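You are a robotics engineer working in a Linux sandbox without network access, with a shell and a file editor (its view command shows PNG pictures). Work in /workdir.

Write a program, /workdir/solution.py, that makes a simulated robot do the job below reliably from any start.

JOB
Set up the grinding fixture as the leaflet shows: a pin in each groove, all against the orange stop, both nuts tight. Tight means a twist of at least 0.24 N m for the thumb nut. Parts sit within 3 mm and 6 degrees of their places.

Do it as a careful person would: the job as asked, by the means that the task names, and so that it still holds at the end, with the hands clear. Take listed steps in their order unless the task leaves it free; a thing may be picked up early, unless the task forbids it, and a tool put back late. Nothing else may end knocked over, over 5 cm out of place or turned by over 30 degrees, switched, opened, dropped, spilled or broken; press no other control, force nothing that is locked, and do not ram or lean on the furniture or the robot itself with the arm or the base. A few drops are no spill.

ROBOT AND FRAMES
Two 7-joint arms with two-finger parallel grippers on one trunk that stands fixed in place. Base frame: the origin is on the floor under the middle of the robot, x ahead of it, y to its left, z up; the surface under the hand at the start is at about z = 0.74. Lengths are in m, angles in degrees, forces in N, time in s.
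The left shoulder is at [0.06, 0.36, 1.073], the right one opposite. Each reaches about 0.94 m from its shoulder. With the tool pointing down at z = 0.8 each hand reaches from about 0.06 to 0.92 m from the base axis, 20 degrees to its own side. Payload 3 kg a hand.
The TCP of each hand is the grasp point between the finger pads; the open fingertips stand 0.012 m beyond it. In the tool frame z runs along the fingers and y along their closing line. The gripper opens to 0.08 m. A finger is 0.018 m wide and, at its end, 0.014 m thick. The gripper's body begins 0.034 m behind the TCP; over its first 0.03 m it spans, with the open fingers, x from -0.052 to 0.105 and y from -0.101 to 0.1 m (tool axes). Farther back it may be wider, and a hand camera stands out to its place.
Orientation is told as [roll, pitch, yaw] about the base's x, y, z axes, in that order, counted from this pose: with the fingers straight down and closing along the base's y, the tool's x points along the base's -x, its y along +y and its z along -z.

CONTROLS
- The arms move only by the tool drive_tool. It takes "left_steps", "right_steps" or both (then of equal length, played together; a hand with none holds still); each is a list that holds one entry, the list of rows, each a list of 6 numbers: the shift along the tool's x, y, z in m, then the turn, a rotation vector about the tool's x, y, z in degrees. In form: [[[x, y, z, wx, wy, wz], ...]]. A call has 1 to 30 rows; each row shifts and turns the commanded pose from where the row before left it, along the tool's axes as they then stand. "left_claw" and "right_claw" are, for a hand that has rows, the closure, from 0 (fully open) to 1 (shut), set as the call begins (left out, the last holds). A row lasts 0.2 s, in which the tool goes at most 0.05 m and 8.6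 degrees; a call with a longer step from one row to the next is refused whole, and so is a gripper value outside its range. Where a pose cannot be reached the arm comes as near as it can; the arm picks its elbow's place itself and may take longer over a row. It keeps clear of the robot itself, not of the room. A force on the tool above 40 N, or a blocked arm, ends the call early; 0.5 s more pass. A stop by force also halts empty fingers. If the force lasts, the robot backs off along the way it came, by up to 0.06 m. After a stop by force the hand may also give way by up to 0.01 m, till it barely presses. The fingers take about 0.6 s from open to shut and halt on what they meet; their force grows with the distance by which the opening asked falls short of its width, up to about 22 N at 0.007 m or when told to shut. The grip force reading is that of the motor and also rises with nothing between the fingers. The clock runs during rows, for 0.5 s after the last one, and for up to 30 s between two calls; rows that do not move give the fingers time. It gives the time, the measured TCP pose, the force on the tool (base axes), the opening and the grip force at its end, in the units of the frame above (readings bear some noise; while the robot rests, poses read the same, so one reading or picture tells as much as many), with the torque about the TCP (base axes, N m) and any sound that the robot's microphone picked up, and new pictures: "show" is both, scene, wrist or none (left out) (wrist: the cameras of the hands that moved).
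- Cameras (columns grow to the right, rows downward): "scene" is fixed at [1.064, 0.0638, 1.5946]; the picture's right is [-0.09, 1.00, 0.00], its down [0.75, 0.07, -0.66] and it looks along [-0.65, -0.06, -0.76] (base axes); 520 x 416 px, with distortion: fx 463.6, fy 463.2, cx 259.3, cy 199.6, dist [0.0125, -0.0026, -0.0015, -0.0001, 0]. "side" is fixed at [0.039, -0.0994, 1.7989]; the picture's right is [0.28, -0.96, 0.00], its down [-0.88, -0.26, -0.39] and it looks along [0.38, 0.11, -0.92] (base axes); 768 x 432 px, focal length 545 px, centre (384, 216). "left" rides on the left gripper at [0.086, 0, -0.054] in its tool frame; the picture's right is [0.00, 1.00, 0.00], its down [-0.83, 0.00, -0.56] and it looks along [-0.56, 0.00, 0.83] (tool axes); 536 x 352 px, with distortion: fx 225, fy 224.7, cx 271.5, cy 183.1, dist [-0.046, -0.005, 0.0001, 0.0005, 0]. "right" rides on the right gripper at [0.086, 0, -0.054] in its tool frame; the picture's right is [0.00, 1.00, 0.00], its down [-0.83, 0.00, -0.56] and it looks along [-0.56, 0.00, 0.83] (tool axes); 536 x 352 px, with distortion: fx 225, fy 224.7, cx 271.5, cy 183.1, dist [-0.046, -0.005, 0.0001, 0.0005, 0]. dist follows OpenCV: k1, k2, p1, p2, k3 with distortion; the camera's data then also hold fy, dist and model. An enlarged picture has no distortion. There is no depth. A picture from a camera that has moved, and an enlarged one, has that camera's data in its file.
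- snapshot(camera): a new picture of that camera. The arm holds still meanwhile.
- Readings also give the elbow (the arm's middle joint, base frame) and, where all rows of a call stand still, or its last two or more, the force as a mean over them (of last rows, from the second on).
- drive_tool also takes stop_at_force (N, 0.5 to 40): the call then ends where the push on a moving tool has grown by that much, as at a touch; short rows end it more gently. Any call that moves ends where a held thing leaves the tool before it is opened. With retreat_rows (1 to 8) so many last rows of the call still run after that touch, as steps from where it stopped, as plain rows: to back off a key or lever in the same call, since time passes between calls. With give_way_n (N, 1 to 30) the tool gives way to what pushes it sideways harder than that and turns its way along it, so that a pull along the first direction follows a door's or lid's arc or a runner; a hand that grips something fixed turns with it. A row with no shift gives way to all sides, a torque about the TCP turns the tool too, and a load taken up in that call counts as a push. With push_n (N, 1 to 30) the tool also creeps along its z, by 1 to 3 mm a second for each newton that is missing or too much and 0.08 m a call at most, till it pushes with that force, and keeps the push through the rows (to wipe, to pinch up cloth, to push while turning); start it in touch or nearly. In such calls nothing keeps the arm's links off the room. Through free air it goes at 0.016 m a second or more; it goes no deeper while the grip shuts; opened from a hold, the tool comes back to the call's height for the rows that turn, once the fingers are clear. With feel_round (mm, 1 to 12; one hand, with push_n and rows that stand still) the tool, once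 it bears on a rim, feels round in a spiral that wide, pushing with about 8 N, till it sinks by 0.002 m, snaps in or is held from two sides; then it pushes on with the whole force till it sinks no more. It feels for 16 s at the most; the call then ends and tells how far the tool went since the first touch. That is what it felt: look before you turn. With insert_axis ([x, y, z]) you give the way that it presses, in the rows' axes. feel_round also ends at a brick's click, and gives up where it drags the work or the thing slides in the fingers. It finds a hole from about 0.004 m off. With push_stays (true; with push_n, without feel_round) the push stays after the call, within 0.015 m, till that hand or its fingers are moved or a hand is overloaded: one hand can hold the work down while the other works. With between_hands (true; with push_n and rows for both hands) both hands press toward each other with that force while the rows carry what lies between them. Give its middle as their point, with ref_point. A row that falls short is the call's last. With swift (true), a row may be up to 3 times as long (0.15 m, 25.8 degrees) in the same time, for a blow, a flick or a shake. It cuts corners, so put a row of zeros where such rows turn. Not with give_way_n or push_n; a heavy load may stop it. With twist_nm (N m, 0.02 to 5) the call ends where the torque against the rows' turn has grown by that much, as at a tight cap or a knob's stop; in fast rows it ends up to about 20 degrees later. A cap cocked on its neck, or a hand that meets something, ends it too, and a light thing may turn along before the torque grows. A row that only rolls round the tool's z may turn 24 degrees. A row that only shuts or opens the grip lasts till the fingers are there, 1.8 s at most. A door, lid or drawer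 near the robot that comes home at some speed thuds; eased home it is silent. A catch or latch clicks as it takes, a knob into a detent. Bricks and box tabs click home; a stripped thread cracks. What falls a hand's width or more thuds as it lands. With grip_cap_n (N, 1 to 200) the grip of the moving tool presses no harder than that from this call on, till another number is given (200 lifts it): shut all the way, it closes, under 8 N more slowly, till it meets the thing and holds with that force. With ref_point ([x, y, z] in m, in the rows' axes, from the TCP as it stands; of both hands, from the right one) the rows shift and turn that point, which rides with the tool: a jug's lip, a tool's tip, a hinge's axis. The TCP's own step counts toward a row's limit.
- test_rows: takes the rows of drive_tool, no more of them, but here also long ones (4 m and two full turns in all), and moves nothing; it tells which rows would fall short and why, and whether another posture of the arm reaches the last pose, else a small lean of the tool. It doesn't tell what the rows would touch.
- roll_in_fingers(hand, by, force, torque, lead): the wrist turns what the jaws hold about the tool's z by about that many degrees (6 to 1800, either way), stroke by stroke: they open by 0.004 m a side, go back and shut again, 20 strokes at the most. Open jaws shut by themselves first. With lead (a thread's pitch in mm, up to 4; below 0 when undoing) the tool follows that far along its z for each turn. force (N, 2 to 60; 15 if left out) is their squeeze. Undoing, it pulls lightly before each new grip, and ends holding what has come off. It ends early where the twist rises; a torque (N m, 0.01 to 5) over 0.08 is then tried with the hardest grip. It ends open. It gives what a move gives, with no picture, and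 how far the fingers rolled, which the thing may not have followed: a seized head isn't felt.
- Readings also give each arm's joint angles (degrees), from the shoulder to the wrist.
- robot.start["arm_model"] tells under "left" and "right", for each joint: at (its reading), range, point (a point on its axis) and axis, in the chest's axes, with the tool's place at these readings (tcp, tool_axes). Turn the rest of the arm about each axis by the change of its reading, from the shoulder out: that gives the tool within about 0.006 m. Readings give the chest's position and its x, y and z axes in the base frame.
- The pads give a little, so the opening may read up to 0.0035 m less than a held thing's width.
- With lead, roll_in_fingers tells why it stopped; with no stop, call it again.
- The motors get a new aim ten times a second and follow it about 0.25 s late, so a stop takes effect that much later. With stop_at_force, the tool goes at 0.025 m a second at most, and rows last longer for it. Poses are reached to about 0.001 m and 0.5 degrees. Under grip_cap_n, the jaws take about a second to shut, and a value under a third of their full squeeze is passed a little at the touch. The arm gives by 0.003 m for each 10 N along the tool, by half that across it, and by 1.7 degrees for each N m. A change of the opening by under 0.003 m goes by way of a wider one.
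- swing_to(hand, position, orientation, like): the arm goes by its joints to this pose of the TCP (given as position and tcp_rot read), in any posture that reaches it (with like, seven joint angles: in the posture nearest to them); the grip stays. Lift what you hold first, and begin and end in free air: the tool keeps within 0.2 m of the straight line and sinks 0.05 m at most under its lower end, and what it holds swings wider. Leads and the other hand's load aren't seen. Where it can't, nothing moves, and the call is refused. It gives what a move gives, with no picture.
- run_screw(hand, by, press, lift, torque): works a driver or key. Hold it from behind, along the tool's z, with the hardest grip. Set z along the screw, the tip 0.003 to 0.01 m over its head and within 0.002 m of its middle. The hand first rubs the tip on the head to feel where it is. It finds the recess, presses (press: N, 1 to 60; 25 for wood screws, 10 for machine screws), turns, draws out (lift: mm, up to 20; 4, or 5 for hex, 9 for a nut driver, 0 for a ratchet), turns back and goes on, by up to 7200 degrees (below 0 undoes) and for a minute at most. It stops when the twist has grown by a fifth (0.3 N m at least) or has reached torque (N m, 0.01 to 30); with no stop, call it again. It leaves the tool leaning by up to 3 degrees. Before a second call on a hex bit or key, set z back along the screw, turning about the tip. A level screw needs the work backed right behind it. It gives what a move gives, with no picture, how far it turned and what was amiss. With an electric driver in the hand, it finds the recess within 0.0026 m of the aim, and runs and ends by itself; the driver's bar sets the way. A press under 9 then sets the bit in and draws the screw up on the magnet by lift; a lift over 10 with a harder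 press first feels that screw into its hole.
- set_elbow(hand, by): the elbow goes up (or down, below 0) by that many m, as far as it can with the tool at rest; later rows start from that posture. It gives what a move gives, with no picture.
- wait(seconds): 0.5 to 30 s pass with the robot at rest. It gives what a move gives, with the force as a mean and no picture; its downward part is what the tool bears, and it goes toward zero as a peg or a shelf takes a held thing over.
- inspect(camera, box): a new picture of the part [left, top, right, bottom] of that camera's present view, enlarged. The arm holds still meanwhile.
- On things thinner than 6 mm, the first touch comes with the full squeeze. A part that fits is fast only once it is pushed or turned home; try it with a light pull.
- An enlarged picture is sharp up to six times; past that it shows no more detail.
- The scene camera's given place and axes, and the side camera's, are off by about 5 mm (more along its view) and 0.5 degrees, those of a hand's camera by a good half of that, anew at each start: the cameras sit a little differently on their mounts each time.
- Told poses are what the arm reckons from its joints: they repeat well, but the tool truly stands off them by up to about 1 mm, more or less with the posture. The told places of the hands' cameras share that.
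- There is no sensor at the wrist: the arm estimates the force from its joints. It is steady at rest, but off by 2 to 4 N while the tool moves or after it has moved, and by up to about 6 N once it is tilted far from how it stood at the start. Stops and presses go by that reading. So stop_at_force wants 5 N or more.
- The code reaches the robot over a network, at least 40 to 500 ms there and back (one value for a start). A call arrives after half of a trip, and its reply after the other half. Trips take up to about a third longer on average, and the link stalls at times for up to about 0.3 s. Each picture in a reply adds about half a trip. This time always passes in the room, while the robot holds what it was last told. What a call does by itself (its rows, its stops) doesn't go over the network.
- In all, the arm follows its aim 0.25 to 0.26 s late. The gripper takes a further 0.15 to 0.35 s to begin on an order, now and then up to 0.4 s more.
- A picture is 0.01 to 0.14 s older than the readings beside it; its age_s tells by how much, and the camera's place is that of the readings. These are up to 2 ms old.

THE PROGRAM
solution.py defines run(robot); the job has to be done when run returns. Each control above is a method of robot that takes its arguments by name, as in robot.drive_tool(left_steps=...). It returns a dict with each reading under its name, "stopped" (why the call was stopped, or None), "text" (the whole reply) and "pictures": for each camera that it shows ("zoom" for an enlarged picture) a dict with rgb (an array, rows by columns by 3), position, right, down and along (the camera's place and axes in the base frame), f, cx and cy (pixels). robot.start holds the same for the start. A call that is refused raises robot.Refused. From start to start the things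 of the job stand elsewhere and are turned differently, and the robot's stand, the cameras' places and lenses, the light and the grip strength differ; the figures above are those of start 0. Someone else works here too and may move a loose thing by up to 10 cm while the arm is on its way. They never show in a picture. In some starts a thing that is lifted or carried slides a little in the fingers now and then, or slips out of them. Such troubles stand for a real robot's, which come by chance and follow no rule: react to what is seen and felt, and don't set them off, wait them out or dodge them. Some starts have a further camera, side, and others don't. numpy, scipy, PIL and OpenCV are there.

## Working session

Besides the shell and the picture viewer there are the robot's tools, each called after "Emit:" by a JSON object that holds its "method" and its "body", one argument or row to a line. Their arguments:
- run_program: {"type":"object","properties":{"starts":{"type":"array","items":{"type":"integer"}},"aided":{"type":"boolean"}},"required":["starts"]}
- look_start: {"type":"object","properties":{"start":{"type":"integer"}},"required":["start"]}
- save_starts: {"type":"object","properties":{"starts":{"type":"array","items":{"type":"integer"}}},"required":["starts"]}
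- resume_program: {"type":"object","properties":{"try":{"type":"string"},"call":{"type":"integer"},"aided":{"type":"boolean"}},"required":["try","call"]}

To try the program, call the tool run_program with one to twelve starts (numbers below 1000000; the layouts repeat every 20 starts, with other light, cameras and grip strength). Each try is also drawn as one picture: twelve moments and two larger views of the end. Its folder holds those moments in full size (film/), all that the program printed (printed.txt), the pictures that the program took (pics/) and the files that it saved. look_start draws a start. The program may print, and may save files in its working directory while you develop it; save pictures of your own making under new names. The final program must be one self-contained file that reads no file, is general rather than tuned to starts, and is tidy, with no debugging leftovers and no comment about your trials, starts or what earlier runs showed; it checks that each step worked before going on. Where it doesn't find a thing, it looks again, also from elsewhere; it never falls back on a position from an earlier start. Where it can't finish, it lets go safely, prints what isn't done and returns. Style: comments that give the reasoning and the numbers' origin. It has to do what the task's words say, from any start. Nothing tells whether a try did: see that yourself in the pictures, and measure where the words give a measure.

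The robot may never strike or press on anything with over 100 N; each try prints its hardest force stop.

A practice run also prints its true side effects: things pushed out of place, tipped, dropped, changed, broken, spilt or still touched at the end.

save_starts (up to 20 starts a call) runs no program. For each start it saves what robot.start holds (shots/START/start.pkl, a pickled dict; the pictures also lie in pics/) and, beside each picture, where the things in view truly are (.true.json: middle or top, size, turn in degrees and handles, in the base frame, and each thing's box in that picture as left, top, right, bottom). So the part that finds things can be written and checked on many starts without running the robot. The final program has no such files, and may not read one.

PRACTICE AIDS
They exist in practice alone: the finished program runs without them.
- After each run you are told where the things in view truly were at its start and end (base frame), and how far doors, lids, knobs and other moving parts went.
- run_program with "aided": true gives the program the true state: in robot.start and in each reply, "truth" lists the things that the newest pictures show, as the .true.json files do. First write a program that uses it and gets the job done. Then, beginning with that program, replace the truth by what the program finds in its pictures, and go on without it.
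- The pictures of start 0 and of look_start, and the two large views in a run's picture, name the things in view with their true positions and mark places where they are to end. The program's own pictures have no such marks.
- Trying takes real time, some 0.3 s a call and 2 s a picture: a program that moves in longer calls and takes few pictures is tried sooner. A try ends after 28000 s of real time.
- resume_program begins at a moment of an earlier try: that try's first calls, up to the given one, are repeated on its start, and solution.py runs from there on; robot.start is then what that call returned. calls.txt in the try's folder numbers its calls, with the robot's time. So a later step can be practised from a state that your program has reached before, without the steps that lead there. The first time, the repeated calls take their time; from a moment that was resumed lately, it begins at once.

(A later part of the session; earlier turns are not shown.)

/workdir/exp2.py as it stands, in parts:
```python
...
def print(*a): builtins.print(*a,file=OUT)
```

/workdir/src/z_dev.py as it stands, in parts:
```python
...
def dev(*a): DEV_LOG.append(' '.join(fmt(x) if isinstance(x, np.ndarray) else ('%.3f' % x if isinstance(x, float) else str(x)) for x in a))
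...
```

Emit:
{"method": "run_program", "body": {
  "starts": [60,72,79,81,82,84,85,87,90,94,96,98]
}}

```text
start 60: the program ran to its end; ended at 2571 s after 1015 calls; force stops 0; side effects: none; picture: runs/033_start60/film.png
truly, at the start (base frame, m): steel dowel middle [0.313, 0.123, 0.756], turned 120.0 degrees; steel dowel middle [0.614, 0.42, 0.756], turned 34.0 degrees; steel dowel middle [0.633, 0.166, 0.756], turned 76.0 degrees; steel dowel middle [0.413, 0.089, 0.756], turned -173.0 degrees; grooved vee bar middle [0.499, -0.352, 0.751], turned -63.0 degrees; grooved vee bar middle [0.321, -0.194, 0.751], turned 81.0 degrees; orange end stop middle [0.42, -0.174, 0.761], turned -134.0 degrees; pin blank middle [0.542, 0.351, 0.767], turned -108.0 degrees; pin blank middle [0.539, 0.322, 0.767], turned -108.0 degrees; pin blank middle [0.527, 0.297, 0.767], turned -108.0 degrees; pin blank middle [0.516, 0.271, 0.767], turned -108.0 degrees; pin blank middle [0.512, 0.243, 0.767], turned -108.0 degrees; pin blank middle [0.501, 0.217, 0.767], turned -108.0 degrees; brass clamp bar middle [0.628, -0.225, 0.748], turned -51.0 degrees; spacer collar middle [0.517, -0.176, 0.748], turned 136.0 degrees; spacer collar middle [0.334, -0.057, 0.748], turned -3.0 degrees
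truly, at the end (base frame, m): steel dowel middle [0.492, -0.051, 0.76], turned 79.0 degrees; steel dowel middle [0.492, 0.101, 0.76], turned -46.0 degrees; steel dowel middle [0.568, 0.101, 0.76], turned 119.0 degrees; steel dowel middle [0.568, -0.051, 0.76], turned 136.0 degrees; grooved vee bar middle [0.568, 0.025, 0.767], turned -90.0 degrees; grooved vee bar middle [0.493, 0.025, 0.767], turned 90.0 degrees; orange end stop middle [0.613, 0.024, 0.765], turned -90.0 degrees; pin blank middle [0.531, -0.03, 0.777], turned -90.0 degrees; pin blank middle [0.531, -0.008, 0.777], turned -90.0 degrees; pin blank middle [0.531, 0.036, 0.777], turned -90.0 degrees; pin blank middle [0.531, 0.014, 0.777], turned -90.0 degrees; pin blank middle [0.531, 0.08, 0.777], turned -90.0 degrees; pin blank middle [0.531, 0.058, 0.777], turned -90.0 degrees; brass clamp bar middle [0.531, 0.025, 0.788], turned -90.0 degrees; spacer collar middle [0.53, -0.051, 0.804], turned 161.0 degrees; spacer collar middle [0.531, 0.101, 0.804], turned -8.0 degrees
Setback: the pin slipped out of the fingers.
Setback: the pin is not where it was.
Setback: the fingers missed the pin.
Setback: the brass bar slipped out of the fingers.
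Setback: the thumb nut slipped out of the fingers.
Setback: the thumb nut is not where it was.
The fixture is set up.

start 72: the program ran to its end; ended at 1768 s after 629 calls; force stops 0; side effects: none; picture: runs/033_start72/film.png
truly, at the start (base frame, m): steel dowel middle [0.485, 0.073, 0.756], turned -84.0 degrees; steel dowel middle [0.535, 0.236, 0.756], turned 35.0 degrees; steel dowel middle [0.519, 0.176, 0.756], turned 154.0 degrees; steel dowel middle [0.44, 0.006, 0.756], turned 19.0 degrees; grooved vee bar middle [0.611, -0.329, 0.751], turned -92.0 degrees; grooved vee bar middle [0.736, -0.382, 0.751], turned -35.0 degrees; orange end stop middle [0.463, -0.411, 0.761], turned 73.0 degrees; pin blank middle [0.64, 0.262, 0.767], turned -85.0 degrees; pin blank middle [0.648, 0.234, 0.767], turned -85.0 degrees; pin blank middle [0.647, 0.206, 0.767], turned -85.0 degrees; pin blank middle [0.647, 0.178, 0.767], turned -85.0 degrees; pin blank middle [0.655, 0.151, 0.767], turned -85.0 degrees; pin blank middle [0.655, 0.123, 0.767], turned -85.0 degrees; brass clamp bar middle [0.566, -0.341, 0.748], turned -89.0 degrees; spacer collar middle [0.533, -0.217, 0.748], turned 151.0 degrees; spacer collar middle [0.381, -0.135, 0.748], turned 84.0 degrees
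truly, at the end (base frame, m): steel dowel middle [0.618, 0.001, 0.76], turned 7.0 degrees; steel dowel middle [0.542, 0.001, 0.76], turned -26.0 degrees; steel dowel middle [0.542, -0.151, 0.76], turned 103.0 degrees; steel dowel middle [0.618, -0.151, 0.76], turned -22.0 degrees; grooved vee bar middle [0.619, -0.074, 0.767], turned -90.0 degrees; grooved vee bar middle [0.543, -0.074, 0.767], turned 90.0 degrees; orange end stop middle [0.664, -0.075, 0.765], turned 90.0 degrees; pin blank middle [0.581, -0.063, 0.777], turned -90.0 degrees; pin blank middle [0.582, -0.085, 0.777], turned 90.0 degrees; pin blank middle [0.582, -0.129, 0.777], turned -90.0 degrees; pin blank middle [0.581, -0.019, 0.777], turned 90.0 degrees; pin blank middle [0.582, -0.041, 0.777], turned 90.0 degrees; pin blank middle [0.581, -0.107, 0.777], turned 90.0 degrees; brass clamp bar middle [0.58, -0.075, 0.788], turned -90.0 degrees; spacer collar middle [0.58, -0.151, 0.804], turned 176.0 degrees; spacer collar middle [0.58, 0.001, 0.804], turned 89.0 degrees
Setback: the pin slipped out of the fingers.
Setback: the brass bar slipped out of the fingers.
Setback: the collar slipped out of the fingers.
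The fixture is set up.

start 79: the program ran to its end; ended at 2233 s after 800 calls; force stops 0; side effects: none; picture: runs/033_start79/film.png
truly, at the start (base frame, m): steel dowel middle [0.479, 0.037, 0.756], turned -163.0 degrees; steel dowel middle [0.437, 0.31, 0.756], turned 7.0 degrees; steel dowel middle [0.495, 0.204, 0.756], turned 45.0 degrees; steel dowel middle [0.489, 0.462, 0.756], turned 132.0 degrees; grooved vee bar middle [0.514, -0.067, 0.751], turned 88.0 degrees; grooved vee bar middle [0.698, -0.265, 0.751], turned 106.0 degrees; orange end stop middle [0.518, -0.309, 0.761], turned 99.0 degrees; pin blank middle [0.612, 0.369, 0.767], turned -74.0 degrees; pin blank middle [0.626, 0.344, 0.767], turned -74.0 degrees; pin blank middle [0.631, 0.316, 0.767], turned -74.0 degrees; pin blank middle [0.636, 0.288, 0.767], turned -74.0 degrees; pin blank middle [0.649, 0.263, 0.767], turned -74.0 degrees; pin blank middle [0.654, 0.235, 0.767], turned -74.0 degrees; brass clamp bar middle [0.578, -0.197, 0.748], turned -85.0 degrees; spacer collar middle [0.717, -0.096, 0.748], turned 135.0 degrees; spacer collar middle [0.58, -0.078, 0.748], turned -79.0 degrees
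truly, at the end (base frame, m): steel dowel middle [0.667, -0.001, 0.76], turned -153.0 degrees; steel dowel middle [0.591, -0.001, 0.76], turned -51.0 degrees; steel dowel middle [0.667, 0.151, 0.76], turned 62.0 degrees; steel dowel middle [0.591, 0.151, 0.76], turned -168.0 degrees; grooved vee bar middle [0.668, 0.076, 0.767], turned 90.0 degrees; grooved vee bar middle [0.591, 0.076, 0.767], turned 90.0 degrees; orange end stop middle [0.713, 0.075, 0.765], turned 90.0 degrees; pin blank middle [0.63, 0.021, 0.777], turned -90.0 degrees; pin blank middle [0.63, 0.109, 0.777], turned -90.0 degrees; pin blank middle [0.631, 0.131, 0.777], turned -90.0 degrees; pin blank middle [0.631, 0.065, 0.777], turned 90.0 degrees; pin blank middle [0.63, 0.087, 0.777], turned 90.0 degrees; pin blank middle [0.63, 0.043, 0.777], turned 90.0 degrees; brass clamp bar middle [0.629, 0.075, 0.788], turned -90.0 degrees; spacer collar middle [0.629, 0.151, 0.804], turned 161.0 degrees; spacer collar middle [0.628, -0.001, 0.804], turned -79.0 degrees
Setback: the dowel slipped out of the fingers.
Setback: the dowel slipped out of the fingers.
Setback: the vee bar is not where it was.
Setback: the stop slipped out of the fingers.
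Setback: the pin slipped out of the fingers.
The fixture is set up.

start 81: the program ran to its end; ended at 1709 s after 685 calls; force stops 0; side effects: none; picture: runs/033_start81/film.png
truly, at the start (base frame, m): steel dowel middle [0.469, 0.42, 0.756], turned 174.0 degrees; steel dowel middle [0.437, 0.087, 0.756], turned -4.0 degrees; steel dowel middle [0.513, 0.041, 0.756], turned -177.0 degrees; steel dowel middle [0.81, 0.273, 0.756], turned 135.0 degrees; grooved vee bar middle [0.636, -0.214, 0.751], turned -80.0 degrees; grooved vee bar middle [0.789, -0.102, 0.751], turned -89.0 degrees; orange end stop middle [0.524, -0.127, 0.761], turned -17.0 degrees; pin blank middle [0.615, 0.333, 0.767], turned -91.0 degrees; pin blank middle [0.62, 0.305, 0.767], turned -91.0 degrees; pin blank middle [0.617, 0.277, 0.767], turned -91.0 degrees; pin blank middle [0.613, 0.249, 0.767], turned -91.0 degrees; pin blank middle [0.619, 0.221, 0.767], turned -91.0 degrees; pin blank middle [0.615, 0.193, 0.767], turned -91.0 degrees; brass clamp bar middle [0.768, -0.269, 0.748], turned 17.0 degrees; spacer collar middle [0.485, 0.102, 0.748], turned -86.0 degrees; spacer collar middle [0.721, -0.157, 0.748], turned 102.0 degrees
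truly, at the end (base frame, m): steel dowel middle [0.592, -0.051, 0.76], turned 99.0 degrees; steel dowel middle [0.668, 0.101, 0.76], turned 33.0 degrees; steel dowel middle [0.668, -0.051, 0.76], turned 59.0 degrees; steel dowel middle [0.592, 0.101, 0.76], turned 148.0 degrees; grooved vee bar middle [0.669, 0.025, 0.767], turned -90.0 degrees; grooved vee bar middle [0.592, 0.024, 0.767], turned -90.0 degrees; orange end stop middle [0.713, 0.025, 0.765], turned -90.0 degrees; pin blank middle [0.631, -0.03, 0.777], turned -90.0 degrees; pin blank middle [0.631, -0.008, 0.777], turned 90.0 degrees; pin blank middle [0.63, 0.014, 0.777], turned -90.0 degrees; pin blank middle [0.631, 0.036, 0.777], turned -90.0 degrees; pin blank middle [0.631, 0.08, 0.777], turned 90.0 degrees; pin blank middle [0.631, 0.058, 0.777], turned 90.0 degrees; brass clamp bar middle [0.629, 0.025, 0.788], turned 90.0 degrees; spacer collar middle [0.629, 0.101, 0.804], turned -95.0 degrees; spacer collar middle [0.629, -0.052, 0.804], turned 133.0 degrees
Setback: the vee bar is not where it was.
Setback: the pin slipped out of the fingers.
Setback: the brass bar slipped out of the fingers.
Setback: the collar slipped out of the fingers.
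The fixture is set up.

start 82: the program ran to its end; ended at 1770 s after 717 calls; force stops 0; side effects: none; picture: runs/033_start82/film.png
truly, at the start (base frame, m): steel dowel middle [0.794, 0.345, 0.756], turned 91.0 degrees; steel dowel middle [0.721, 0.446, 0.756], turned 159.0 degrees; steel dowel middle [0.683, 0.361, 0.756], turned -40.0 degrees; steel dowel middle [0.54, -0.024, 0.756], turned 148.0 degrees; grooved vee bar middle [0.718, -0.275, 0.751], turned -87.0 degrees; grooved vee bar middle [0.813, -0.222, 0.751], turned -72.0 degrees; orange end stop middle [0.669, -0.342, 0.761], turned -83.0 degrees; pin blank middle [0.686, 0.313, 0.767], turned -95.0 degrees; pin blank middle [0.69, 0.284, 0.767], turned -95.0 degrees; pin blank middle [0.684, 0.257, 0.767], turned -95.0 degrees; pin blank middle [0.679, 0.229, 0.767], turned -95.0 degrees; pin blank middle [0.682, 0.201, 0.767], turned -95.0 degrees; pin blank middle [0.677, 0.173, 0.767], turned -95.0 degrees; brass clamp bar middle [0.52, -0.297, 0.748], turned -64.0 degrees; spacer collar middle [0.545, 0.151, 0.748], turned 164.0 degrees; spacer collar middle [0.682, -0.133, 0.748], turned -32.0 degrees
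truly, at the end (base frame, m): steel dowel middle [0.642, -0.051, 0.76], turned 51.0 degrees; steel dowel middle [0.642, 0.101, 0.76], turned 79.0 degrees; steel dowel middle [0.718, 0.101, 0.76], turned 57.0 degrees; steel dowel middle [0.718, -0.051, 0.76], turned 8.0 degrees; grooved vee bar middle [0.719, 0.025, 0.767], turned -90.0 degrees; grooved vee bar middle [0.643, 0.025, 0.767], turned -90.0 degrees; orange end stop middle [0.763, 0.025, 0.765], turned -90.0 degrees; pin blank middle [0.682, -0.03, 0.777], turned -90.0 degrees; pin blank middle [0.681, 0.08, 0.777], turned 90.0 degrees; pin blank middle [0.681, 0.058, 0.777], turned -90.0 degrees; pin blank middle [0.681, 0.014, 0.777], turned -90.0 degrees; pin blank middle [0.681, 0.036, 0.777], turned 90.0 degrees; pin blank middle [0.681, -0.008, 0.777], turned -90.0 degrees; brass clamp bar middle [0.681, 0.026, 0.788], turned -90.0 degrees; spacer collar middle [0.681, 0.101, 0.804], turned 156.0 degrees; spacer collar middle [0.68, -0.051, 0.804], turned -12.0 degrees
Setback: the pin slipped out of the fingers.
Setback: the brass bar slipped out of the fingers.
Setback: the collar slipped out of the fingers.
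Setback: the thumb nut slipped out of the fingers.
Setback: the thumb nut slipped out of the fingers.
The fixture is set up.

start 84: the program ran to its end; ended at 3262 s after 1255 calls; force stops 0; side effects: none; picture: runs/033_start84/film.png
truly, at the start (base frame, m): steel dowel middle [0.675, 0.419, 0.756], turned 134.0 degrees; steel dowel middle [0.513, 0.156, 0.756], turned -126.0 degrees; steel dowel middle [0.609, -0.111, 0.756], turned 148.0 degrees; steel dowel middle [0.724, 0.183, 0.756], turned -43.0 degrees; grooved vee bar middle [0.651, -0.236, 0.751], turned -84.0 degrees; grooved vee bar middle [0.713, -0.227, 0.751], turned 91.0 degrees; orange end stop middle [0.479, -0.207, 0.761], turned -23.0 degrees; pin blank middle [0.63, 0.355, 0.767], turned -104.0 degrees; pin blank middle [0.629, 0.326, 0.767], turned -104.0 degrees; pin blank middle [0.619, 0.3, 0.767], turned -104.0 degrees; pin blank middle [0.61, 0.273, 0.767], turned -104.0 degrees; pin blank middle [0.608, 0.245, 0.767], turned -104.0 degrees; pin blank middle [0.599, 0.218, 0.767], turned -104.0 degrees; brass clamp bar middle [0.598, -0.235, 0.748], turned -89.0 degrees; spacer collar middle [0.784, 0.085, 0.748], turned -134.0 degrees; spacer collar middle [0.751, -0.123, 0.748], turned -2.0 degrees
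truly, at the end (base frame, m): steel dowel middle [0.592, 0.101, 0.76], turned 53.0 degrees; steel dowel middle [0.592, -0.051, 0.76], turned 177.0 degrees; steel dowel middle [0.668, -0.051, 0.76], turned -44.0 degrees; steel dowel middle [0.668, 0.101, 0.76], turned 59.0 degrees; grooved vee bar middle [0.592, 0.025, 0.767], turned -90.0 degrees; grooved vee bar middle [0.668, 0.025, 0.767], turned 90.0 degrees; orange end stop middle [0.713, 0.025, 0.765], turned 90.0 degrees; pin blank middle [0.629, 0.014, 0.777], turned -90.0 degrees; pin blank middle [0.631, -0.008, 0.777], turned -90.0 degrees; pin blank middle [0.63, 0.036, 0.777], turned 90.0 degrees; pin blank middle [0.63, 0.058, 0.777], turned -90.0 degrees; pin blank middle [0.63, 0.08, 0.777], turned -90.0 degrees; pin blank middle [0.631, -0.03, 0.777], turned 90.0 degrees; brass clamp bar middle [0.629, 0.025, 0.788], turned 90.0 degrees; spacer collar middle [0.629, 0.102, 0.803], turned 156.0 degrees; spacer collar middle [0.629, -0.051, 0.804], turned -32.0 degrees
Setback: the vee bar slipped out of the fingers.
Setback: the pin slipped out of the fingers.
Setback: the pin slipped out of the fingers.
Setback: no hand can get at the pin.
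Setback: no hand can get at the pin.
Setback: the pin did not go in as it was held.
Setback: the fingers did not get round the pin.
Setback: the pin is not where it was.
Setback: the pin did not go in as it was held.
Setback: the brass bar slipped out of the fingers.
Setback: a pin does not reach to the stop.
Setback: the brass bar is not where it was.
Setback: the brass bar slipped out of the fingers.
The fixture is set up.

start 85: the program ran to its end; ended at 2853 s after 1059 calls; force stops 0; side effects: none; picture: runs/033_start85/film.png
truly, at the start (base frame, m): steel dowel middle [0.422, 0.047, 0.756], turned 45.0 degrees; steel dowel middle [0.508, -0.01, 0.756], turned -172.0 degrees; steel dowel middle [0.599, 0.118, 0.756], turned -2.0 degrees; steel dowel middle [0.531, -0.165, 0.756], turned -139.0 degrees; grooved vee bar middle [0.639, -0.262, 0.751], turned -75.0 degrees; grooved vee bar middle [0.729, -0.38, 0.751], turned -85.0 degrees; orange end stop middle [0.53, -0.29, 0.761], turned -94.0 degrees; pin blank middle [0.686, 0.318, 0.767], turned -114.0 degrees; pin blank middle [0.68, 0.29, 0.767], turned -114.0 degrees; pin blank middle [0.666, 0.266, 0.767], turned -114.0 degrees; pin blank middle [0.652, 0.241, 0.767], turned -114.0 degrees; pin blank middle [0.646, 0.213, 0.767], turned -114.0 degrees; pin blank middle [0.632, 0.189, 0.767], turned -114.0 degrees; brass clamp bar middle [0.489, -0.319, 0.748], turned -88.0 degrees; spacer collar middle [0.701, -0.167, 0.748], turned 76.0 degrees; spacer collar middle [0.463, -0.168, 0.748], turned -10.0 degrees
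truly, at the end (base frame, m): steel dowel middle [0.592, -0.101, 0.76], turned 15.0 degrees; steel dowel middle [0.668, 0.051, 0.76], turned -56.0 degrees; steel dowel middle [0.591, 0.051, 0.76], turned -179.0 degrees; steel dowel middle [0.668, -0.101, 0.76], turned 136.0 degrees; grooved vee bar middle [0.591, -0.025, 0.767], turned -90.0 degrees; grooved vee bar middle [0.668, -0.025, 0.767], turned -90.0 degrees; orange end stop middle [0.713, -0.024, 0.765], turned -90.0 degrees; pin blank middle [0.63, -0.08, 0.777], turned 90.0 degrees; pin blank middle [0.631, -0.036, 0.777], turned 90.0 degrees; pin blank middle [0.63, -0.058, 0.777], turned -90.0 degrees; pin blank middle [0.63, 0.008, 0.777], turned -90.0 degrees; pin blank middle [0.631, 0.03, 0.777], turned -90.0 degrees; pin blank middle [0.631, -0.014, 0.777], turned -90.0 degrees; brass clamp bar middle [0.63, -0.025, 0.788], turned -90.0 degrees; spacer collar middle [0.629, -0.101, 0.804], turned 86.0 degrees; spacer collar middle [0.629, 0.051, 0.804], turned 5.0 degrees
Setback: the dowel slipped out of the fingers.
Setback: no hand can get at the dowel.
Setback: no hand can get at the dowel.
Setback: no hand can get at the dowel.
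Setback: the pin slipped out of the fingers.
Setback: the brass bar is not where it was.
Setback: the thumb nut slipped out of the fingers.
Setback: the fingers missed the thumb nut.
The fixture is set up.

start 87: the program ran to its end; ended at 2348 s after 912 calls; force stops 0; side effects: none; picture: runs/033_start87/film.png
truly, at the start (base frame, m): steel dowel middle [0.749, 0.11, 0.756], turned 105.0 degrees; steel dowel middle [0.607, 0.073, 0.756], turned 139.0 degrees; steel dowel middle [0.649, 0.392, 0.756], turned 31.0 degrees; steel dowel middle [0.653, 0.112, 0.756], turned 82.0 degrees; grooved vee bar middle [0.774, -0.275, 0.751], turned 95.0 degrees; grooved vee bar middle [0.892, -0.37, 0.751], turned -57.0 degrees; orange end stop middle [0.582, -0.352, 0.761], turned -159.0 degrees; pin blank middle [0.763, 0.316, 0.767], turned -90.0 degrees; pin blank middle [0.769, 0.288, 0.767], turned -90.0 degrees; pin blank middle [0.766, 0.26, 0.767], turned -90.0 degrees; pin blank middle [0.763, 0.232, 0.767], turned -90.0 degrees; pin blank middle [0.769, 0.204, 0.767], turned -90.0 degrees; pin blank middle [0.767, 0.176, 0.767], turned -90.0 degrees; brass clamp bar middle [0.703, -0.246, 0.748], turned -93.0 degrees; spacer collar middle [0.828, -0.263, 0.748], turned -85.0 degrees; spacer collar middle [0.56, -0.149, 0.748], turned 144.0 degrees
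truly, at the end (base frame, m): steel dowel middle [0.687, 0.052, 0.76], turned 29.0 degrees; steel dowel middle [0.767, -0.098, 0.76], turned 170.0 degrees; steel dowel middle [0.691, -0.1, 0.76], turned -70.0 degrees; steel dowel middle [0.764, 0.054, 0.76], turned -145.0 degrees; grooved vee bar middle [0.766, -0.022, 0.767], turned 91.0 degrees; grooved vee bar middle [0.69, -0.024, 0.767], turned -88.0 degrees; orange end stop middle [0.81, -0.021, 0.765], turned 91.0 degrees; pin blank middle [0.73, -0.078, 0.777], turned -88.0 degrees; pin blank middle [0.728, -0.034, 0.777], turned -88.0 degrees; pin blank middle [0.727, 0.01, 0.777], turned -88.0 degrees; pin blank middle [0.728, -0.012, 0.777], turned -88.0 degrees; pin blank middle [0.727, 0.032, 0.777], turned -88.0 degrees; pin blank middle [0.729, -0.056, 0.777], turned -88.0 degrees; brass clamp bar middle [0.727, -0.023, 0.788], turned -88.0 degrees; spacer collar middle [0.725, 0.053, 0.804], turned -6.0 degrees; spacer collar middle [0.729, -0.098, 0.804], turned 161.0 degrees
Setback: the dowel slipped out of the fingers.
Setback: the dowel slipped out of the fingers.
Setback: the dowel did not go in as it was held.
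Setback: the stop slipped out of the fingers.
Setback: the brass bar slipped out of the fingers.
Setback: the collar slipped out of the fingers.
Setback: the thumb nut slipped out of the fingers.
Setback: the thumb nut does not run down.
The fixture is set up.

start 90: the program ran to its end; ended at 2174 s after 800 calls; force stops 0; side effects: none; picture: runs/033_start90/film.png
truly, at the start (base frame, m): steel dowel middle [0.469, 0.156, 0.756], turned 60.0 degrees; steel dowel middle [0.396, 0.38, 0.756], turned -160.0 degrees; steel dowel middle [0.687, 0.3, 0.756], turned 122.0 degrees; steel dowel middle [0.518, 0.399, 0.756], turned 20.0 degrees; grooved vee bar middle [0.653, -0.319, 0.751], turned -87.0 degrees; grooved vee bar middle [0.731, -0.261, 0.751], turned -94.0 degrees; orange end stop middle [0.453, -0.23, 0.761], turned -149.0 degrees; pin blank middle [0.573, 0.313, 0.767], turned -92.0 degrees; pin blank middle [0.578, 0.285, 0.767], turned -92.0 degrees; pin blank middle [0.574, 0.257, 0.767], turned -92.0 degrees; pin blank middle [0.57, 0.229, 0.767], turned -92.0 degrees; pin blank middle [0.574, 0.201, 0.767], turned -92.0 degrees; pin blank middle [0.57, 0.173, 0.767], turned -92.0 degrees; brass clamp bar middle [0.556, -0.226, 0.748], turned -89.0 degrees; spacer collar middle [0.425, 0.148, 0.748], turned 150.0 degrees; spacer collar middle [0.617, -0.128, 0.748], turned -50.0 degrees
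truly, at the end (base frame, m): steel dowel middle [0.618, -0.051, 0.76], turned 159.0 degrees; steel dowel middle [0.542, 0.101, 0.76], turned 124.0 degrees; steel dowel middle [0.618, 0.101, 0.76], turned 102.0 degrees; steel dowel middle [0.542, -0.051, 0.76], turned -56.0 degrees; grooved vee bar middle [0.542, 0.026, 0.767], turned -90.0 degrees; grooved vee bar middle [0.619, 0.025, 0.767], turned -90.0 degrees; orange end stop middle [0.663, 0.025, 0.765], turned -90.0 degrees; pin blank middle [0.581, -0.03, 0.777], turned -90.0 degrees; pin blank middle [0.58, 0.036, 0.777], turned 90.0 degrees; pin blank middle [0.581, 0.014, 0.777], turned -90.0 degrees; pin blank middle [0.581, 0.058, 0.777], turned 90.0 degrees; pin blank middle [0.581, 0.08, 0.777], turned 90.0 degrees; pin blank middle [0.581, -0.008, 0.777], turned -90.0 degrees; brass clamp bar middle [0.58, 0.026, 0.788], turned -90.0 degrees; spacer collar middle [0.579, 0.101, 0.804], turned 140.0 degrees; spacer collar middle [0.579, -0.051, 0.804], turned -46.0 degrees
Setback: the vee bar slipped out of the fingers.
Setback: the stop slipped out of the fingers.
Setback: the pin is not where it was.
Setback: the pin is not where it was.
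Setback: the thumb nut slipped out of the fingers.
Setback: the thumb nut slipped out of the fingers.
The fixture is set up.

start 94: the program ran to its end; ended at 1727 s after 658 calls; force stops 0; side effects: none; picture: runs/033_start94/film.png
truly, at the start (base frame, m): steel dowel middle [0.476, 0.284, 0.756], turned 130.0 degrees; steel dowel middle [0.422, 0.279, 0.756], turned -20.0 degrees; steel dowel middle [0.49, 0.168, 0.756], turned 33.0 degrees; steel dowel middle [0.497, -0.233, 0.756], turned 6.0 degrees; grooved vee bar middle [0.648, -0.354, 0.751], turned -90.0 degrees; grooved vee bar middle [0.723, -0.369, 0.751], turned -101.0 degrees; orange end stop middle [0.474, -0.408, 0.761], turned -90.0 degrees; pin blank middle [0.668, 0.236, 0.767], turned -89.0 degrees; pin blank middle [0.674, 0.208, 0.767], turned -89.0 degrees; pin blank middle [0.671, 0.18, 0.767], turned -89.0 degrees; pin blank middle [0.669, 0.152, 0.767], turned -89.0 degrees; pin blank middle [0.675, 0.124, 0.767], turned -89.0 degrees; pin blank middle [0.672, 0.096, 0.767], turned -89.0 degrees; brass clamp bar middle [0.589, -0.427, 0.748], turned 86.0 degrees; spacer collar middle [0.469, -0.27, 0.748], turned 49.0 degrees; spacer collar middle [0.588, -0.237, 0.748], turned -135.0 degrees
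truly, at the end (base frame, m): steel dowel middle [0.542, -0.151, 0.76], turned 69.0 degrees; steel dowel middle [0.542, 0.001, 0.76], turned -78.0 degrees; steel dowel middle [0.618, 0.001, 0.76], turned 118.0 degrees; steel dowel middle [0.618, -0.151, 0.76], turned -11.0 degrees; grooved vee bar middle [0.619, -0.075, 0.767], turned -90.0 degrees; grooved vee bar middle [0.543, -0.075, 0.767], turned -90.0 degrees; orange end stop middle [0.663, -0.075, 0.765], turned -90.0 degrees; pin blank middle [0.581, -0.064, 0.777], turned -90.0 degrees; pin blank middle [0.581, -0.086, 0.777], turned 90.0 degrees; pin blank middle [0.581, -0.13, 0.777], turned -90.0 degrees; pin blank middle [0.581, -0.02, 0.777], turned -90.0 degrees; pin blank middle [0.581, -0.042, 0.777], turned 90.0 degrees; pin blank middle [0.581, -0.108, 0.777], turned 90.0 degrees; brass clamp bar middle [0.58, -0.075, 0.788], turned 90.0 degrees; spacer collar middle [0.58, 0.001, 0.804], turned 78.0 degrees; spacer collar middle [0.58, -0.151, 0.804], turned -107.0 degrees
Setback: the stop slipped out of the fingers.
Setback: the collar slipped out of the fingers.
Setback: the thumb nut slipped out of the fingers.
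The fixture is set up.

start 96: the program ran to its end; ended at 1869 s after 632 calls; force stops 0; side effects: none; picture: runs/033_start96/film.png
truly, at the start (base frame, m): steel dowel middle [0.715, 0.066, 0.756], turned -30.0 degrees; steel dowel middle [0.541, 0.052, 0.756], turned -8.0 degrees; steel dowel middle [0.481, -0.044, 0.756], turned -106.0 degrees; steel dowel middle [0.548, -0.224, 0.756], turned 61.0 degrees; grooved vee bar middle [0.628, -0.452, 0.751], turned -84.0 degrees; grooved vee bar middle [0.863, -0.35, 0.751], turned 1.0 degrees; orange end stop middle [0.553, -0.339, 0.761], turned -87.0 degrees; pin blank middle [0.714, 0.273, 0.767], turned -94.0 degrees; pin blank middle [0.718, 0.245, 0.767], turned -94.0 degrees; pin blank middle [0.713, 0.217, 0.767], turned -94.0 degrees; pin blank middle [0.708, 0.189, 0.767], turned -94.0 degrees; pin blank middle [0.712, 0.161, 0.767], turned -94.0 degrees; pin blank middle [0.707, 0.133, 0.767], turned -94.0 degrees; brass clamp bar middle [0.697, -0.338, 0.748], turned -85.0 degrees; spacer collar middle [0.552, 0.009, 0.748], turned -78.0 degrees; spacer collar middle [0.485, -0.2, 0.748], turned -171.0 degrees
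truly, at the end (base frame, m): steel dowel middle [0.642, 0.001, 0.76], turned -122.0 degrees; steel dowel middle [0.718, 0.001, 0.76], turned 137.0 degrees; steel dowel middle [0.642, -0.151, 0.76], turned -72.0 degrees; steel dowel middle [0.718, -0.151, 0.76], turned 95.0 degrees; grooved vee bar middle [0.718, -0.075, 0.767], turned -90.0 degrees; grooved vee bar middle [0.642, -0.075, 0.767], turned 90.0 degrees; orange end stop middle [0.763, -0.075, 0.765], turned -90.0 degrees; pin blank middle [0.681, -0.042, 0.777], turned -90.0 degrees; pin blank middle [0.681, -0.02, 0.777], turned 90.0 degrees; pin blank middle [0.681, -0.108, 0.777], turned -90.0 degrees; pin blank middle [0.681, -0.064, 0.777], turned -90.0 degrees; pin blank middle [0.681, -0.086, 0.777], turned 90.0 degrees; pin blank middle [0.681, -0.13, 0.777], turned -90.0 degrees; brass clamp bar middle [0.68, -0.075, 0.788], turned -90.0 degrees; spacer collar middle [0.68, 0.001, 0.804], turned -108.0 degrees; spacer collar middle [0.679, -0.151, 0.804], turned -147.0 degrees
Setback: the dowel slipped out of the fingers.
Setback: the vee bar slipped out of the fingers.
Setback: the stop slipped out of the fingers.
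The fixture is set up.

start 98: the program ran to its end; ended at 1682 s after 673 calls; force stops 0; side effects: none; picture: runs/033_start98/film.png
truly, at the start (base frame, m): steel dowel middle [0.505, 0.151, 0.756], turned 157.0 degrees; steel dowel middle [0.467, 0.164, 0.756], turned 71.0 degrees; steel dowel middle [0.474, 0.124, 0.756], turned 168.0 degrees; steel dowel middle [0.675, 0.212, 0.756], turned 101.0 degrees; grooved vee bar middle [0.722, -0.139, 0.751], turned -74.0 degrees; grooved vee bar middle [0.828, -0.213, 0.751], turned -93.0 degrees; orange end stop middle [0.6, -0.136, 0.761], turned -90.0 degrees; pin blank middle [0.667, 0.436, 0.767], turned -75.0 degrees; pin blank middle [0.68, 0.41, 0.767], turned -75.0 degrees; pin blank middle [0.685, 0.382, 0.767], turned -75.0 degrees; pin blank middle [0.689, 0.355, 0.767], turned -75.0 degrees; pin blank middle [0.703, 0.329, 0.767], turned -75.0 degrees; pin blank middle [0.707, 0.301, 0.767], turned -75.0 degrees; brass clamp bar middle [0.651, -0.141, 0.748], turned 87.0 degrees; spacer collar middle [0.552, -0.024, 0.748], turned -69.0 degrees; spacer collar middle [0.499, -0.209, 0.748], turned 147.0 degrees
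truly, at the end (base frame, m): steel dowel middle [0.717, 0.151, 0.76], turned -82.0 degrees; steel dowel middle [0.642, -0.001, 0.76], turned 14.0 degrees; steel dowel middle [0.717, -0.001, 0.76], turned 12.0 degrees; steel dowel middle [0.642, 0.151, 0.76], turned -49.0 degrees; grooved vee bar middle [0.717, 0.075, 0.767], turned -90.0 degrees; grooved vee bar middle [0.642, 0.075, 0.767], turned -90.0 degrees; orange end stop middle [0.763, 0.075, 0.765], turned -90.0 degrees; pin blank middle [0.68, 0.042, 0.777], turned -90.0 degrees; pin blank middle [0.68, 0.064, 0.777], turned 90.0 degrees; pin blank middle [0.681, 0.13, 0.777], turned -90.0 degrees; pin blank middle [0.68, 0.108, 0.777], turned -90.0 degrees; pin blank middle [0.68, 0.086, 0.777], turned 90.0 degrees; pin blank middle [0.681, 0.02, 0.777], turned -90.0 degrees; brass clamp bar middle [0.679, 0.075, 0.788], turned 90.0 degrees; spacer collar middle [0.679, -0.001, 0.804], turned -23.0 degrees; spacer collar middle [0.679, 0.151, 0.804], turned 152.0 degrees
Setback: the dowel slipped out of the fingers.
Setback: the brass bar slipped out of the fingers.
Setback: the collar slipped out of the fingers.
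Setback: the collar is not where it was.
The fixture is set up.
```

```bash
cd /workdir && cp -r src src_v3a && python3 - <<'E'
import glob,re
for f in sorted(glob.glob('/workdir/runs/033*/dev.txt')):
    T=open(f).read(); L=T[T.index('TIGHTEN'):].split('\n'); o=[]
    for l in L:
        if l.startswith('TIGHTEN'): o.append('|')
        if l.startswith('TURN'): a=l.split(); o.append('%s:%s'%(a[2][2:4],'%.0f'%float(a[3]) if 'True' in l else 'x'))
    print(f.split('/')[-2][-2:],*o,'crack' in T, re.findall(r'real time (\d+).*cpu (\d+)',T))
E
f(){ sed -n "$2,$3p" runs/033_start$1/dev.txt | grep -E "$4" | sed -E "s/ J \[.*E \[[^]]*\]//; s/  +/ /g" | cut -c1-${5:-110}; echo; }
f 85 1 600 "^(FORCED|TROUBLE|NUDGE|PUT|SEEK.*0.020)" | head -32; f 87 1 2000 "^(FORCED|TROUBLE|NUT |PLATE|SEAT thumb)"
```

```text
60 | 15:93 | 15:x 15:27 | 36:x 36:x 33:37 | 36:25 False [('2531', '321')]
72 | 15:x 15:x 15:10 | 15:x 15:40 | 36:6 | 36:64 False [('2001', '112')]
79 | 15:x 15:95 | 15:x 15:21 | 36:4 | 36:42 False [('2178', '164')]
81 | 15:x 15:31 | 15:86 | 36:38 | 36:61 False [('1862', '143')]
82 | 15:10 | 15:x 15:x 15:11 | 36:52 | 36:8 False [('1888', '156')]
84 | 15:x 15:90 | 15:37 | 36:15 | 36:37 False [('3012', '423')]
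85 | 15:x 15:80 | 15:105 | 36:10 | 36:x 36:31 False [('2614', '286')]
87 | 15:71 | 15:11 | 36:x 36:x 33:11 | 36:56 False [('2421', '224')]
90 | 15:x 15:99 | 15:14 | 36:30 | 36:x 36:33 False [('2319', '187')]
94 | 15:76 | 15:83 | 36:79 | 36:39 False [('1868', '119')]
96 | 15:117 | 15:x 15:40 | 36:2 | 36:49 False [('1958', '114')]
98 | 15:x 15:33 | 15:79 | 36:7 | 36:34 False [('1819', '129')]
FORCED dowel 5 15 [596.65 97.99 761.55]
TROUBLE the dowel slipped out of the fingers
SEEK dowel [585.34 96.92 743.94] 0.020 (0.61, 1, '[586. 97. 738.]') (0.61, 1, '[586. 97. 738.]') (0.49, 1, '[5
TROUBLE no hand can get at the dowel
SEEK dowel [585.59 96.85 745.87] 0.020 (0.64, 1, '[586. 97. 739.]') (0.64, 1, '[586. 97. 739.]') (0.49, 1, '[5
TROUBLE no hand can get at the dowel
SEEK dowel [585.05 96.45 745.36] 0.020 (0.61, 1, '[586. 97. 739.]') (0.6, 1, '[586. 97. 739.]') (0.47, 1, '[58
SEEK dowel [614.47 54.82 769.02] 0.020 (0.28, 0, '[620. 51. 754.]') (0.27, 1, '[630. 59. 752.]') (0.25, 1, '[6
SEEK dowel [659.91 166.61 762.18] 0.020 (0.26, 1, '[678. 179. 769.]') (0.18, 1, '[673. 182. 770.]') (0.16, 0, 
SEEK dowel [629.13 45.51 768.96] 0.020 (0.27, 0, '[615. 52. 754.]') (0.25, 1, '[627. 59. 750.]') (0.24, 1, '[6
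SEEK dowel [577.17 -19.29 755.85] 0.020 (0.31, 1, '[577. -20. 754.]') (0.3, 1, '[577. -32. 754.]') (0.3, 1, '[
SEEK dowel [577.1 15.88 755.36] 0.020 (0.27, 0, '[559. 9. 756.]') (0.25, 1, '[577. 14. 751.]') (0.25, 1, '[577
SEEK dowel [604.18 249.85 774.28] 0.020 (0.27, 1, '[606. 248. 769.]') (0.24, 1, '[603. 250. 768.]') (0.24, 1, 
SEEK dowel [680.29 186.56 774.1 ] 0.020 (0.29, 1, '[667. 187. 769.]') (0.28, 1, '[681. 184. 769.]') (0.27, 1, 
SEEK dowel [691.79 211.63 776.06] 0.020 (0.3, 1, '[694. 209. 768.]') (0.27, 1, '[692. 211. 766.]') (0.26, 1, '
TROUBLE no hand can get at the dowel
SEEK dowel [585.36 95.98 743.58] 0.020 (0.6, 1, '[586. 98. 739.]') (0.6, 1, '[586. 96. 739.]') (0.45, 1, '[586
SEEK dowel [615.63 55.18 769.74] 0.020 (0.28, 0, '[620. 53. 752.]') (0.27, 1, '[628. 60. 752.]') (0.27, 0, '[6
SEEK dowel [629.34 45.79 767.42] 0.020 (0.29, 0, '[618. 51. 754.]') (0.26, 0, '[631. 41. 755.]') (0.25, 1, '[6
SEEK dowel [576.88 -9.7 762.24] 0.020 (0.31, 1, '[577. -20. 755.]') (0.3, 1, '[577. -20. 755.]') (0.3, 1, '[57
SEEK dowel [577.3 -29.87 757.99] 0.020 (0.32, 1, '[577. -40. 753.]') (0.32, 1, '[577. -29. 754.]') (0.31, 1, '
SEEK dowel [605.75 249.5 774.05] 0.020 (0.29, 1, '[607. 247. 767.]') (0.28, 1, '[604. 249. 768.]') (0.24, 1, '
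SEEK dowel [596.9 221.72 771. ] 0.020 (0.27, 1, '[593. 224. 767.]') (0.26, 1, '[603. 215. 767.]') (0.24, 1, '[
SEEK dowel [690.69 211.3 775.26] 0.020 (0.3, 1, '[693. 209. 768.]') (0.26, 1, '[696. 210. 765.]') (0.25, 1, '[
SEEK dowel [901.08 461.6 741.51] 0.020
SEEK dowel [939.71 463.55 752.05] 0.020
NUDGE dowel right 9.799 0.848 [-1.06 0.19 0. ][-0. -0. -3.73] [100. 0. 0.][ 0. 0. -0.]
PUT dowel 3.700 35 [605. 125. 740.] 15.000
FORCED pin 10 42 [721.27 212.61 797.48]
TROUBLE the pin slipped out of the fingers

TROUBLE the dowel slipped out of the fingers
PLATE 0.824 [-0.09 0.04 -0. ][-0. 0. -0.01]
FORCED dowel 15 28 [720.2 125.3 791.38]
TROUBLE the dowel slipped out of the fingers
PLATE 0.865 [0.3 0.05 0. ][ 0. -0. 0.07]
TROUBLE the dowel did not go in as it was held
PLATE 0.861 [ 0.07 -0.03 0. ][-0. -0. 0.02]
FORCED stop 36 41 [809.73 -59.21 790.99]
TROUBLE the stop slipped out of the fingers
PLATE 0.581 [-0.15 0.06 -0. ][ 0. -0. 0.02]
TROUBLE the brass bar slipped out of the fingers
PLATE 0.774 [ 0. 0.17 -0. ][-0. -0. 0.02]
FORCED collar 20 35 [ 795.98 -111.19 807.91]
TROUBLE the collar slipped out of the fingers
PLATE 0.797 [0.18 0.25 0. ][-0. -0. 0.07]
SEAT thumb nut [-0.39 -0.13 8.69][-0.14 0.1 -0.12]
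NUT 0.482 [ 0. -0. 0.4][ 0. 0. -0.] [-0.2 0.07 -0.01][-0. -0. -0.]
TROUBLE the thumb nut slipped out of the fingers
PLATE 0.816 [0.22 0.02 0. ][ 0. -0. -0.02]
SEAT thumb nut [-0.12 0.04 8.73][ 0.24 -0.16 -0.1 ]
NUT 0.281 [ 0. -0. 0.4][0. 0. 0.] [ 0.03 -0.01 3.81][0. 0. 0.]
TROUBLE the thumb nut does not run down
PLATE 0.790 [-2.48 1.87 -0. ][-0. -0. 1.24]
NUT 0.570 [-0. 0. -0.15][-0. 0. 0.] [-0.19 0.07 -0.58][-0. -0. 0.]
```

```bash
cd /workdir && n=$(grep -n "does not run down" runs/033_start87/dev.txt | cut -d: -f1); sed -n "$((n-48)),$((n))p" runs/033_start87/dev.txt | sed -E "s/ E \[[^]]*\]//; s/\{'(left|right)_claw': ([0-9.]{1,4})[0-9]*\}/c\2/; s/\{\}//; s/  +/ /g; s/ t[0-9]+//" | grep -v "c0.42" | cut -c1-135
```

```text
 #785 l [730.4 52.3 830.2] [-0.3, -0.1, 70.2] F [-3.5, 3.2, 2.3] w 0.033 J [49, 57, -34, 76, 34, 57, 78] c1.0 
 #786 l [728.7 50.7 829.4] [0.0, 0.1, 179.9] F [-10.2, 2.1, 2.8] w 0.033 J [18, 51, 9, 78, -8, 52, -151] 
TURN 249.942 None 250.299 [-0.12, -0.35, 0.0] 33.600 False
 #788 l [732.5 51.8 828.6] [-0.3, -0.1, 55.4] F [-2.0, -0.6, 0.8] w 0.046 J [46, 56, -31, 76, 31, 56, 65] 
 #789 l [733.2 52.4 828.8] [-0.3, -0.1, 70.8] F [0.2, 0.6, 2.2] w 0.046 J [49, 58, -34, 75, 34, 57, 79] 
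 #790 l [731.1 52.6 828.6] [0.0, 0.0, 70.7] F [-9.2, 4.8, 2.2] w 0.034 J [49, 58, -34, 76, 34, 57, 79] c1.0 
 #791 l [728.5 50.7 827.6] [0.0, -0.1, -179.5] F [-16.4, 2.6, 2.5] w 0.034 J [18, 51, 10, 77, -10, 52, -150] 
TURN 249.942 None 250.200 [-0.27, -0.05, 0.06] 34.500 False
 #793 l [735.6 51.2 827.4] [-0.2, 0.0, 55.4] F [-1.6, 1.9, 0.8] w 0.046 J [46, 57, -30, 75, 30, 56, 66] 
 #794 l [735.7 52. 827.6] [-0.2, 0.0, 70.6] F [-1.4, -0.7, 0.3] w 0.046 J [47, 57, -32, 74, 32, 57, 80] 
 #795 l [733.1 54.2 827. ] [0.0, -0.1, 70.7] F [-10.7, 6.0, 3.9] w 0.033 J [47, 57, -32, 75, 32, 57, 80] c1.0 
 #796 l [730.1 50.6 826.2] [0.0, 0.0, -179.7] F [-21.4, 3.6, 5.1] w 0.033 J [17, 52, 10, 77, -10, 52, -150] 
TURN 249.942 None 250.400 [-0.12, -0.36, -0.02] 33.600 False
 #798 l [735.6 51.2 826.1] [-0.2, -0.1, 55.5] F [-1.3, 1.1, 0.3] w 0.047 J [45, 57, -29, 74, 30, 56, 66] 
 #799 l [735.9 51.9 825.9] [-0.2, 0.0, 71.0] F [-2.4, -0.5, -0.2] w 0.047 J [46, 57, -31, 74, 32, 57, 81] 
 #800 l [734.4 52.2 825.8] [0.1, 0.0, 71.0] F [-5.5, 2.4, 1.3] w 0.034 J [46, 57, -31, 74, 32, 57, 81] c1.0 
 #801 l [732.4 50.7 824.9] [0.1, 0.0, -179.4] F [-15.7, 5.3, 5.3] w 0.034 J [17, 52, 11, 76, -10, 52, -150] 
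TURN 249.942 None 250.400 [-0.24, -0.28, 0.04] 34.100 False
 #803 l [733.6 51.6 825. ] [0.0, 0.0, 55.4] F [-1.2, 0.2, -0.7] w 0.046 J [45, 56, -29, 75, 29, 56, 66] 
 #804 l [733.8 51.9 824.9] [-0.1, 0.0, 70.9] F [0.4, 0.4, 0.6] w 0.046 J [47, 57, -31, 75, 32, 56, 80] 
 #805 l [734.2 51.9 825. ] [-0.2, 0.0, 70.9] F [4.8, -0.7, -0.1] w 0.033 J [47, 57, -31, 75, 32, 56, 80] c1.0 
 #806 l [732.3 50.8 824. ] [0.1, 0.1, -179.3] F [-3.1, 2.4, 2.2] w 0.033 J [17, 52, 11, 76, -11, 52, -149] 
TURN 249.942 None 250.200 [-0.3, 0.03, -0.04] 34.200 False
 #808 l [729.9 52. 823.2] [0.0, -0.3, 55.1] F [-1.6, 0.1, 0.6] w 0.046 J [46, 56, -29, 76, 29, 55, 66] 
 #809 l [729.6 51.4 823.8] [-0.1, -0.3, 70.5] F [-1.8, 0.4, 1.5] w 0.046 J [47, 57, -31, 76, 31, 56, 80] 
 #810 l [731.6 51.1 824.3] [-0.2, -0.3, 70.5] F [6.0, -0.8, 0.8] w 0.033 J [47, 57, -31, 76, 31, 56, 80] c1.0 
 #811 l [732.2 51.6 823.3] [0.0, 0.1, -179.2] F [3.4, -1.4, 2.9] w 0.033 J [16, 52, 12, 77, -12, 52, -149] 
TURN 249.942 None 249.699 [-0.23, -0.06, -0.02] 34.000 False
 #813 l [727.5 50.7 822.3] [0.2, 0.1, 54.5] F [-1.7, -0.1, -2.6] w 0.047 J [45, 56, -29, 77, 29, 55, 65] 
 #814 l [727.2 50.5 822.4] [0.1, -0.3, 70.0] F [0.2, -0.1, -0.5] w 0.047 J [47, 56, -31, 77, 31, 56, 80] 
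 #815 l [729.2 50.2 822.5] [0.0, -0.3, 70.0] F [6.8, -2.2, 1.2] w 0.033 J [47, 57, -31, 76, 31, 56, 80] c1.0 
 #816 l [732. 52.1 821.7] [-0.1, 0.3, -180.0] F [15.1, 1.0, 0.3] w 0.033 J [16, 52, 12, 77, -12, 52, -149] 
TURN 249.942 None 249.999 [-0.39, -0.13, 0.11] 33.500 False
 #818 l [724.4 48.9 820.8] [0.3, 0.1, 55.1] F [-1.1, 0.8, -0.7] w 0.046 J [46, 55, -28, 77, 29, 55, 66] 
 #819 l [724.1 49. 820.7] [0.3, 0.2, 70.5] F [-1.9, 0.8, 1.1] w 0.046 J [47, 56, -30, 77, 31, 55, 80] 
 #820 l [725.6 48.1 821.2] [0.3, 0.1, 70.4] F [0.8, -0.2, -1.1] w 0.034 J [47, 56, -30, 77, 31, 56, 80] c1.0 
 #821 l [730.7 52.8 820.2] [0.0, -0.1, -179.0] F [13.5, 3.5, -0.1] w 0.034 J [16, 52, 12, 77, -12, 52, -148] 
TURN 249.942 None 249.399 [-0.28, -0.13, 0.03] 34.100 False
 #822 l [730.7 52.9 820.2] [0.0, -0.1, -179.1] F [-1.2, 0.7, 0.8] w 0.071 J [16, 52, 12, 77, -12, 52, -148] c0.12 
 #823 l [725.1 49.1 848.7] [0.0, -0.1, -179.1] F [-0.4, 0.9, 0.1] w 0.071 J [16, 49, 13, 79, -12, 54, -148] 
NUT 0.281 [ 0. -0. 0.4][0. 0. 0.] [ 0.03 -0.01 3.81][0. 0. 0.]
TROUBLE the thumb nut does not run down
```

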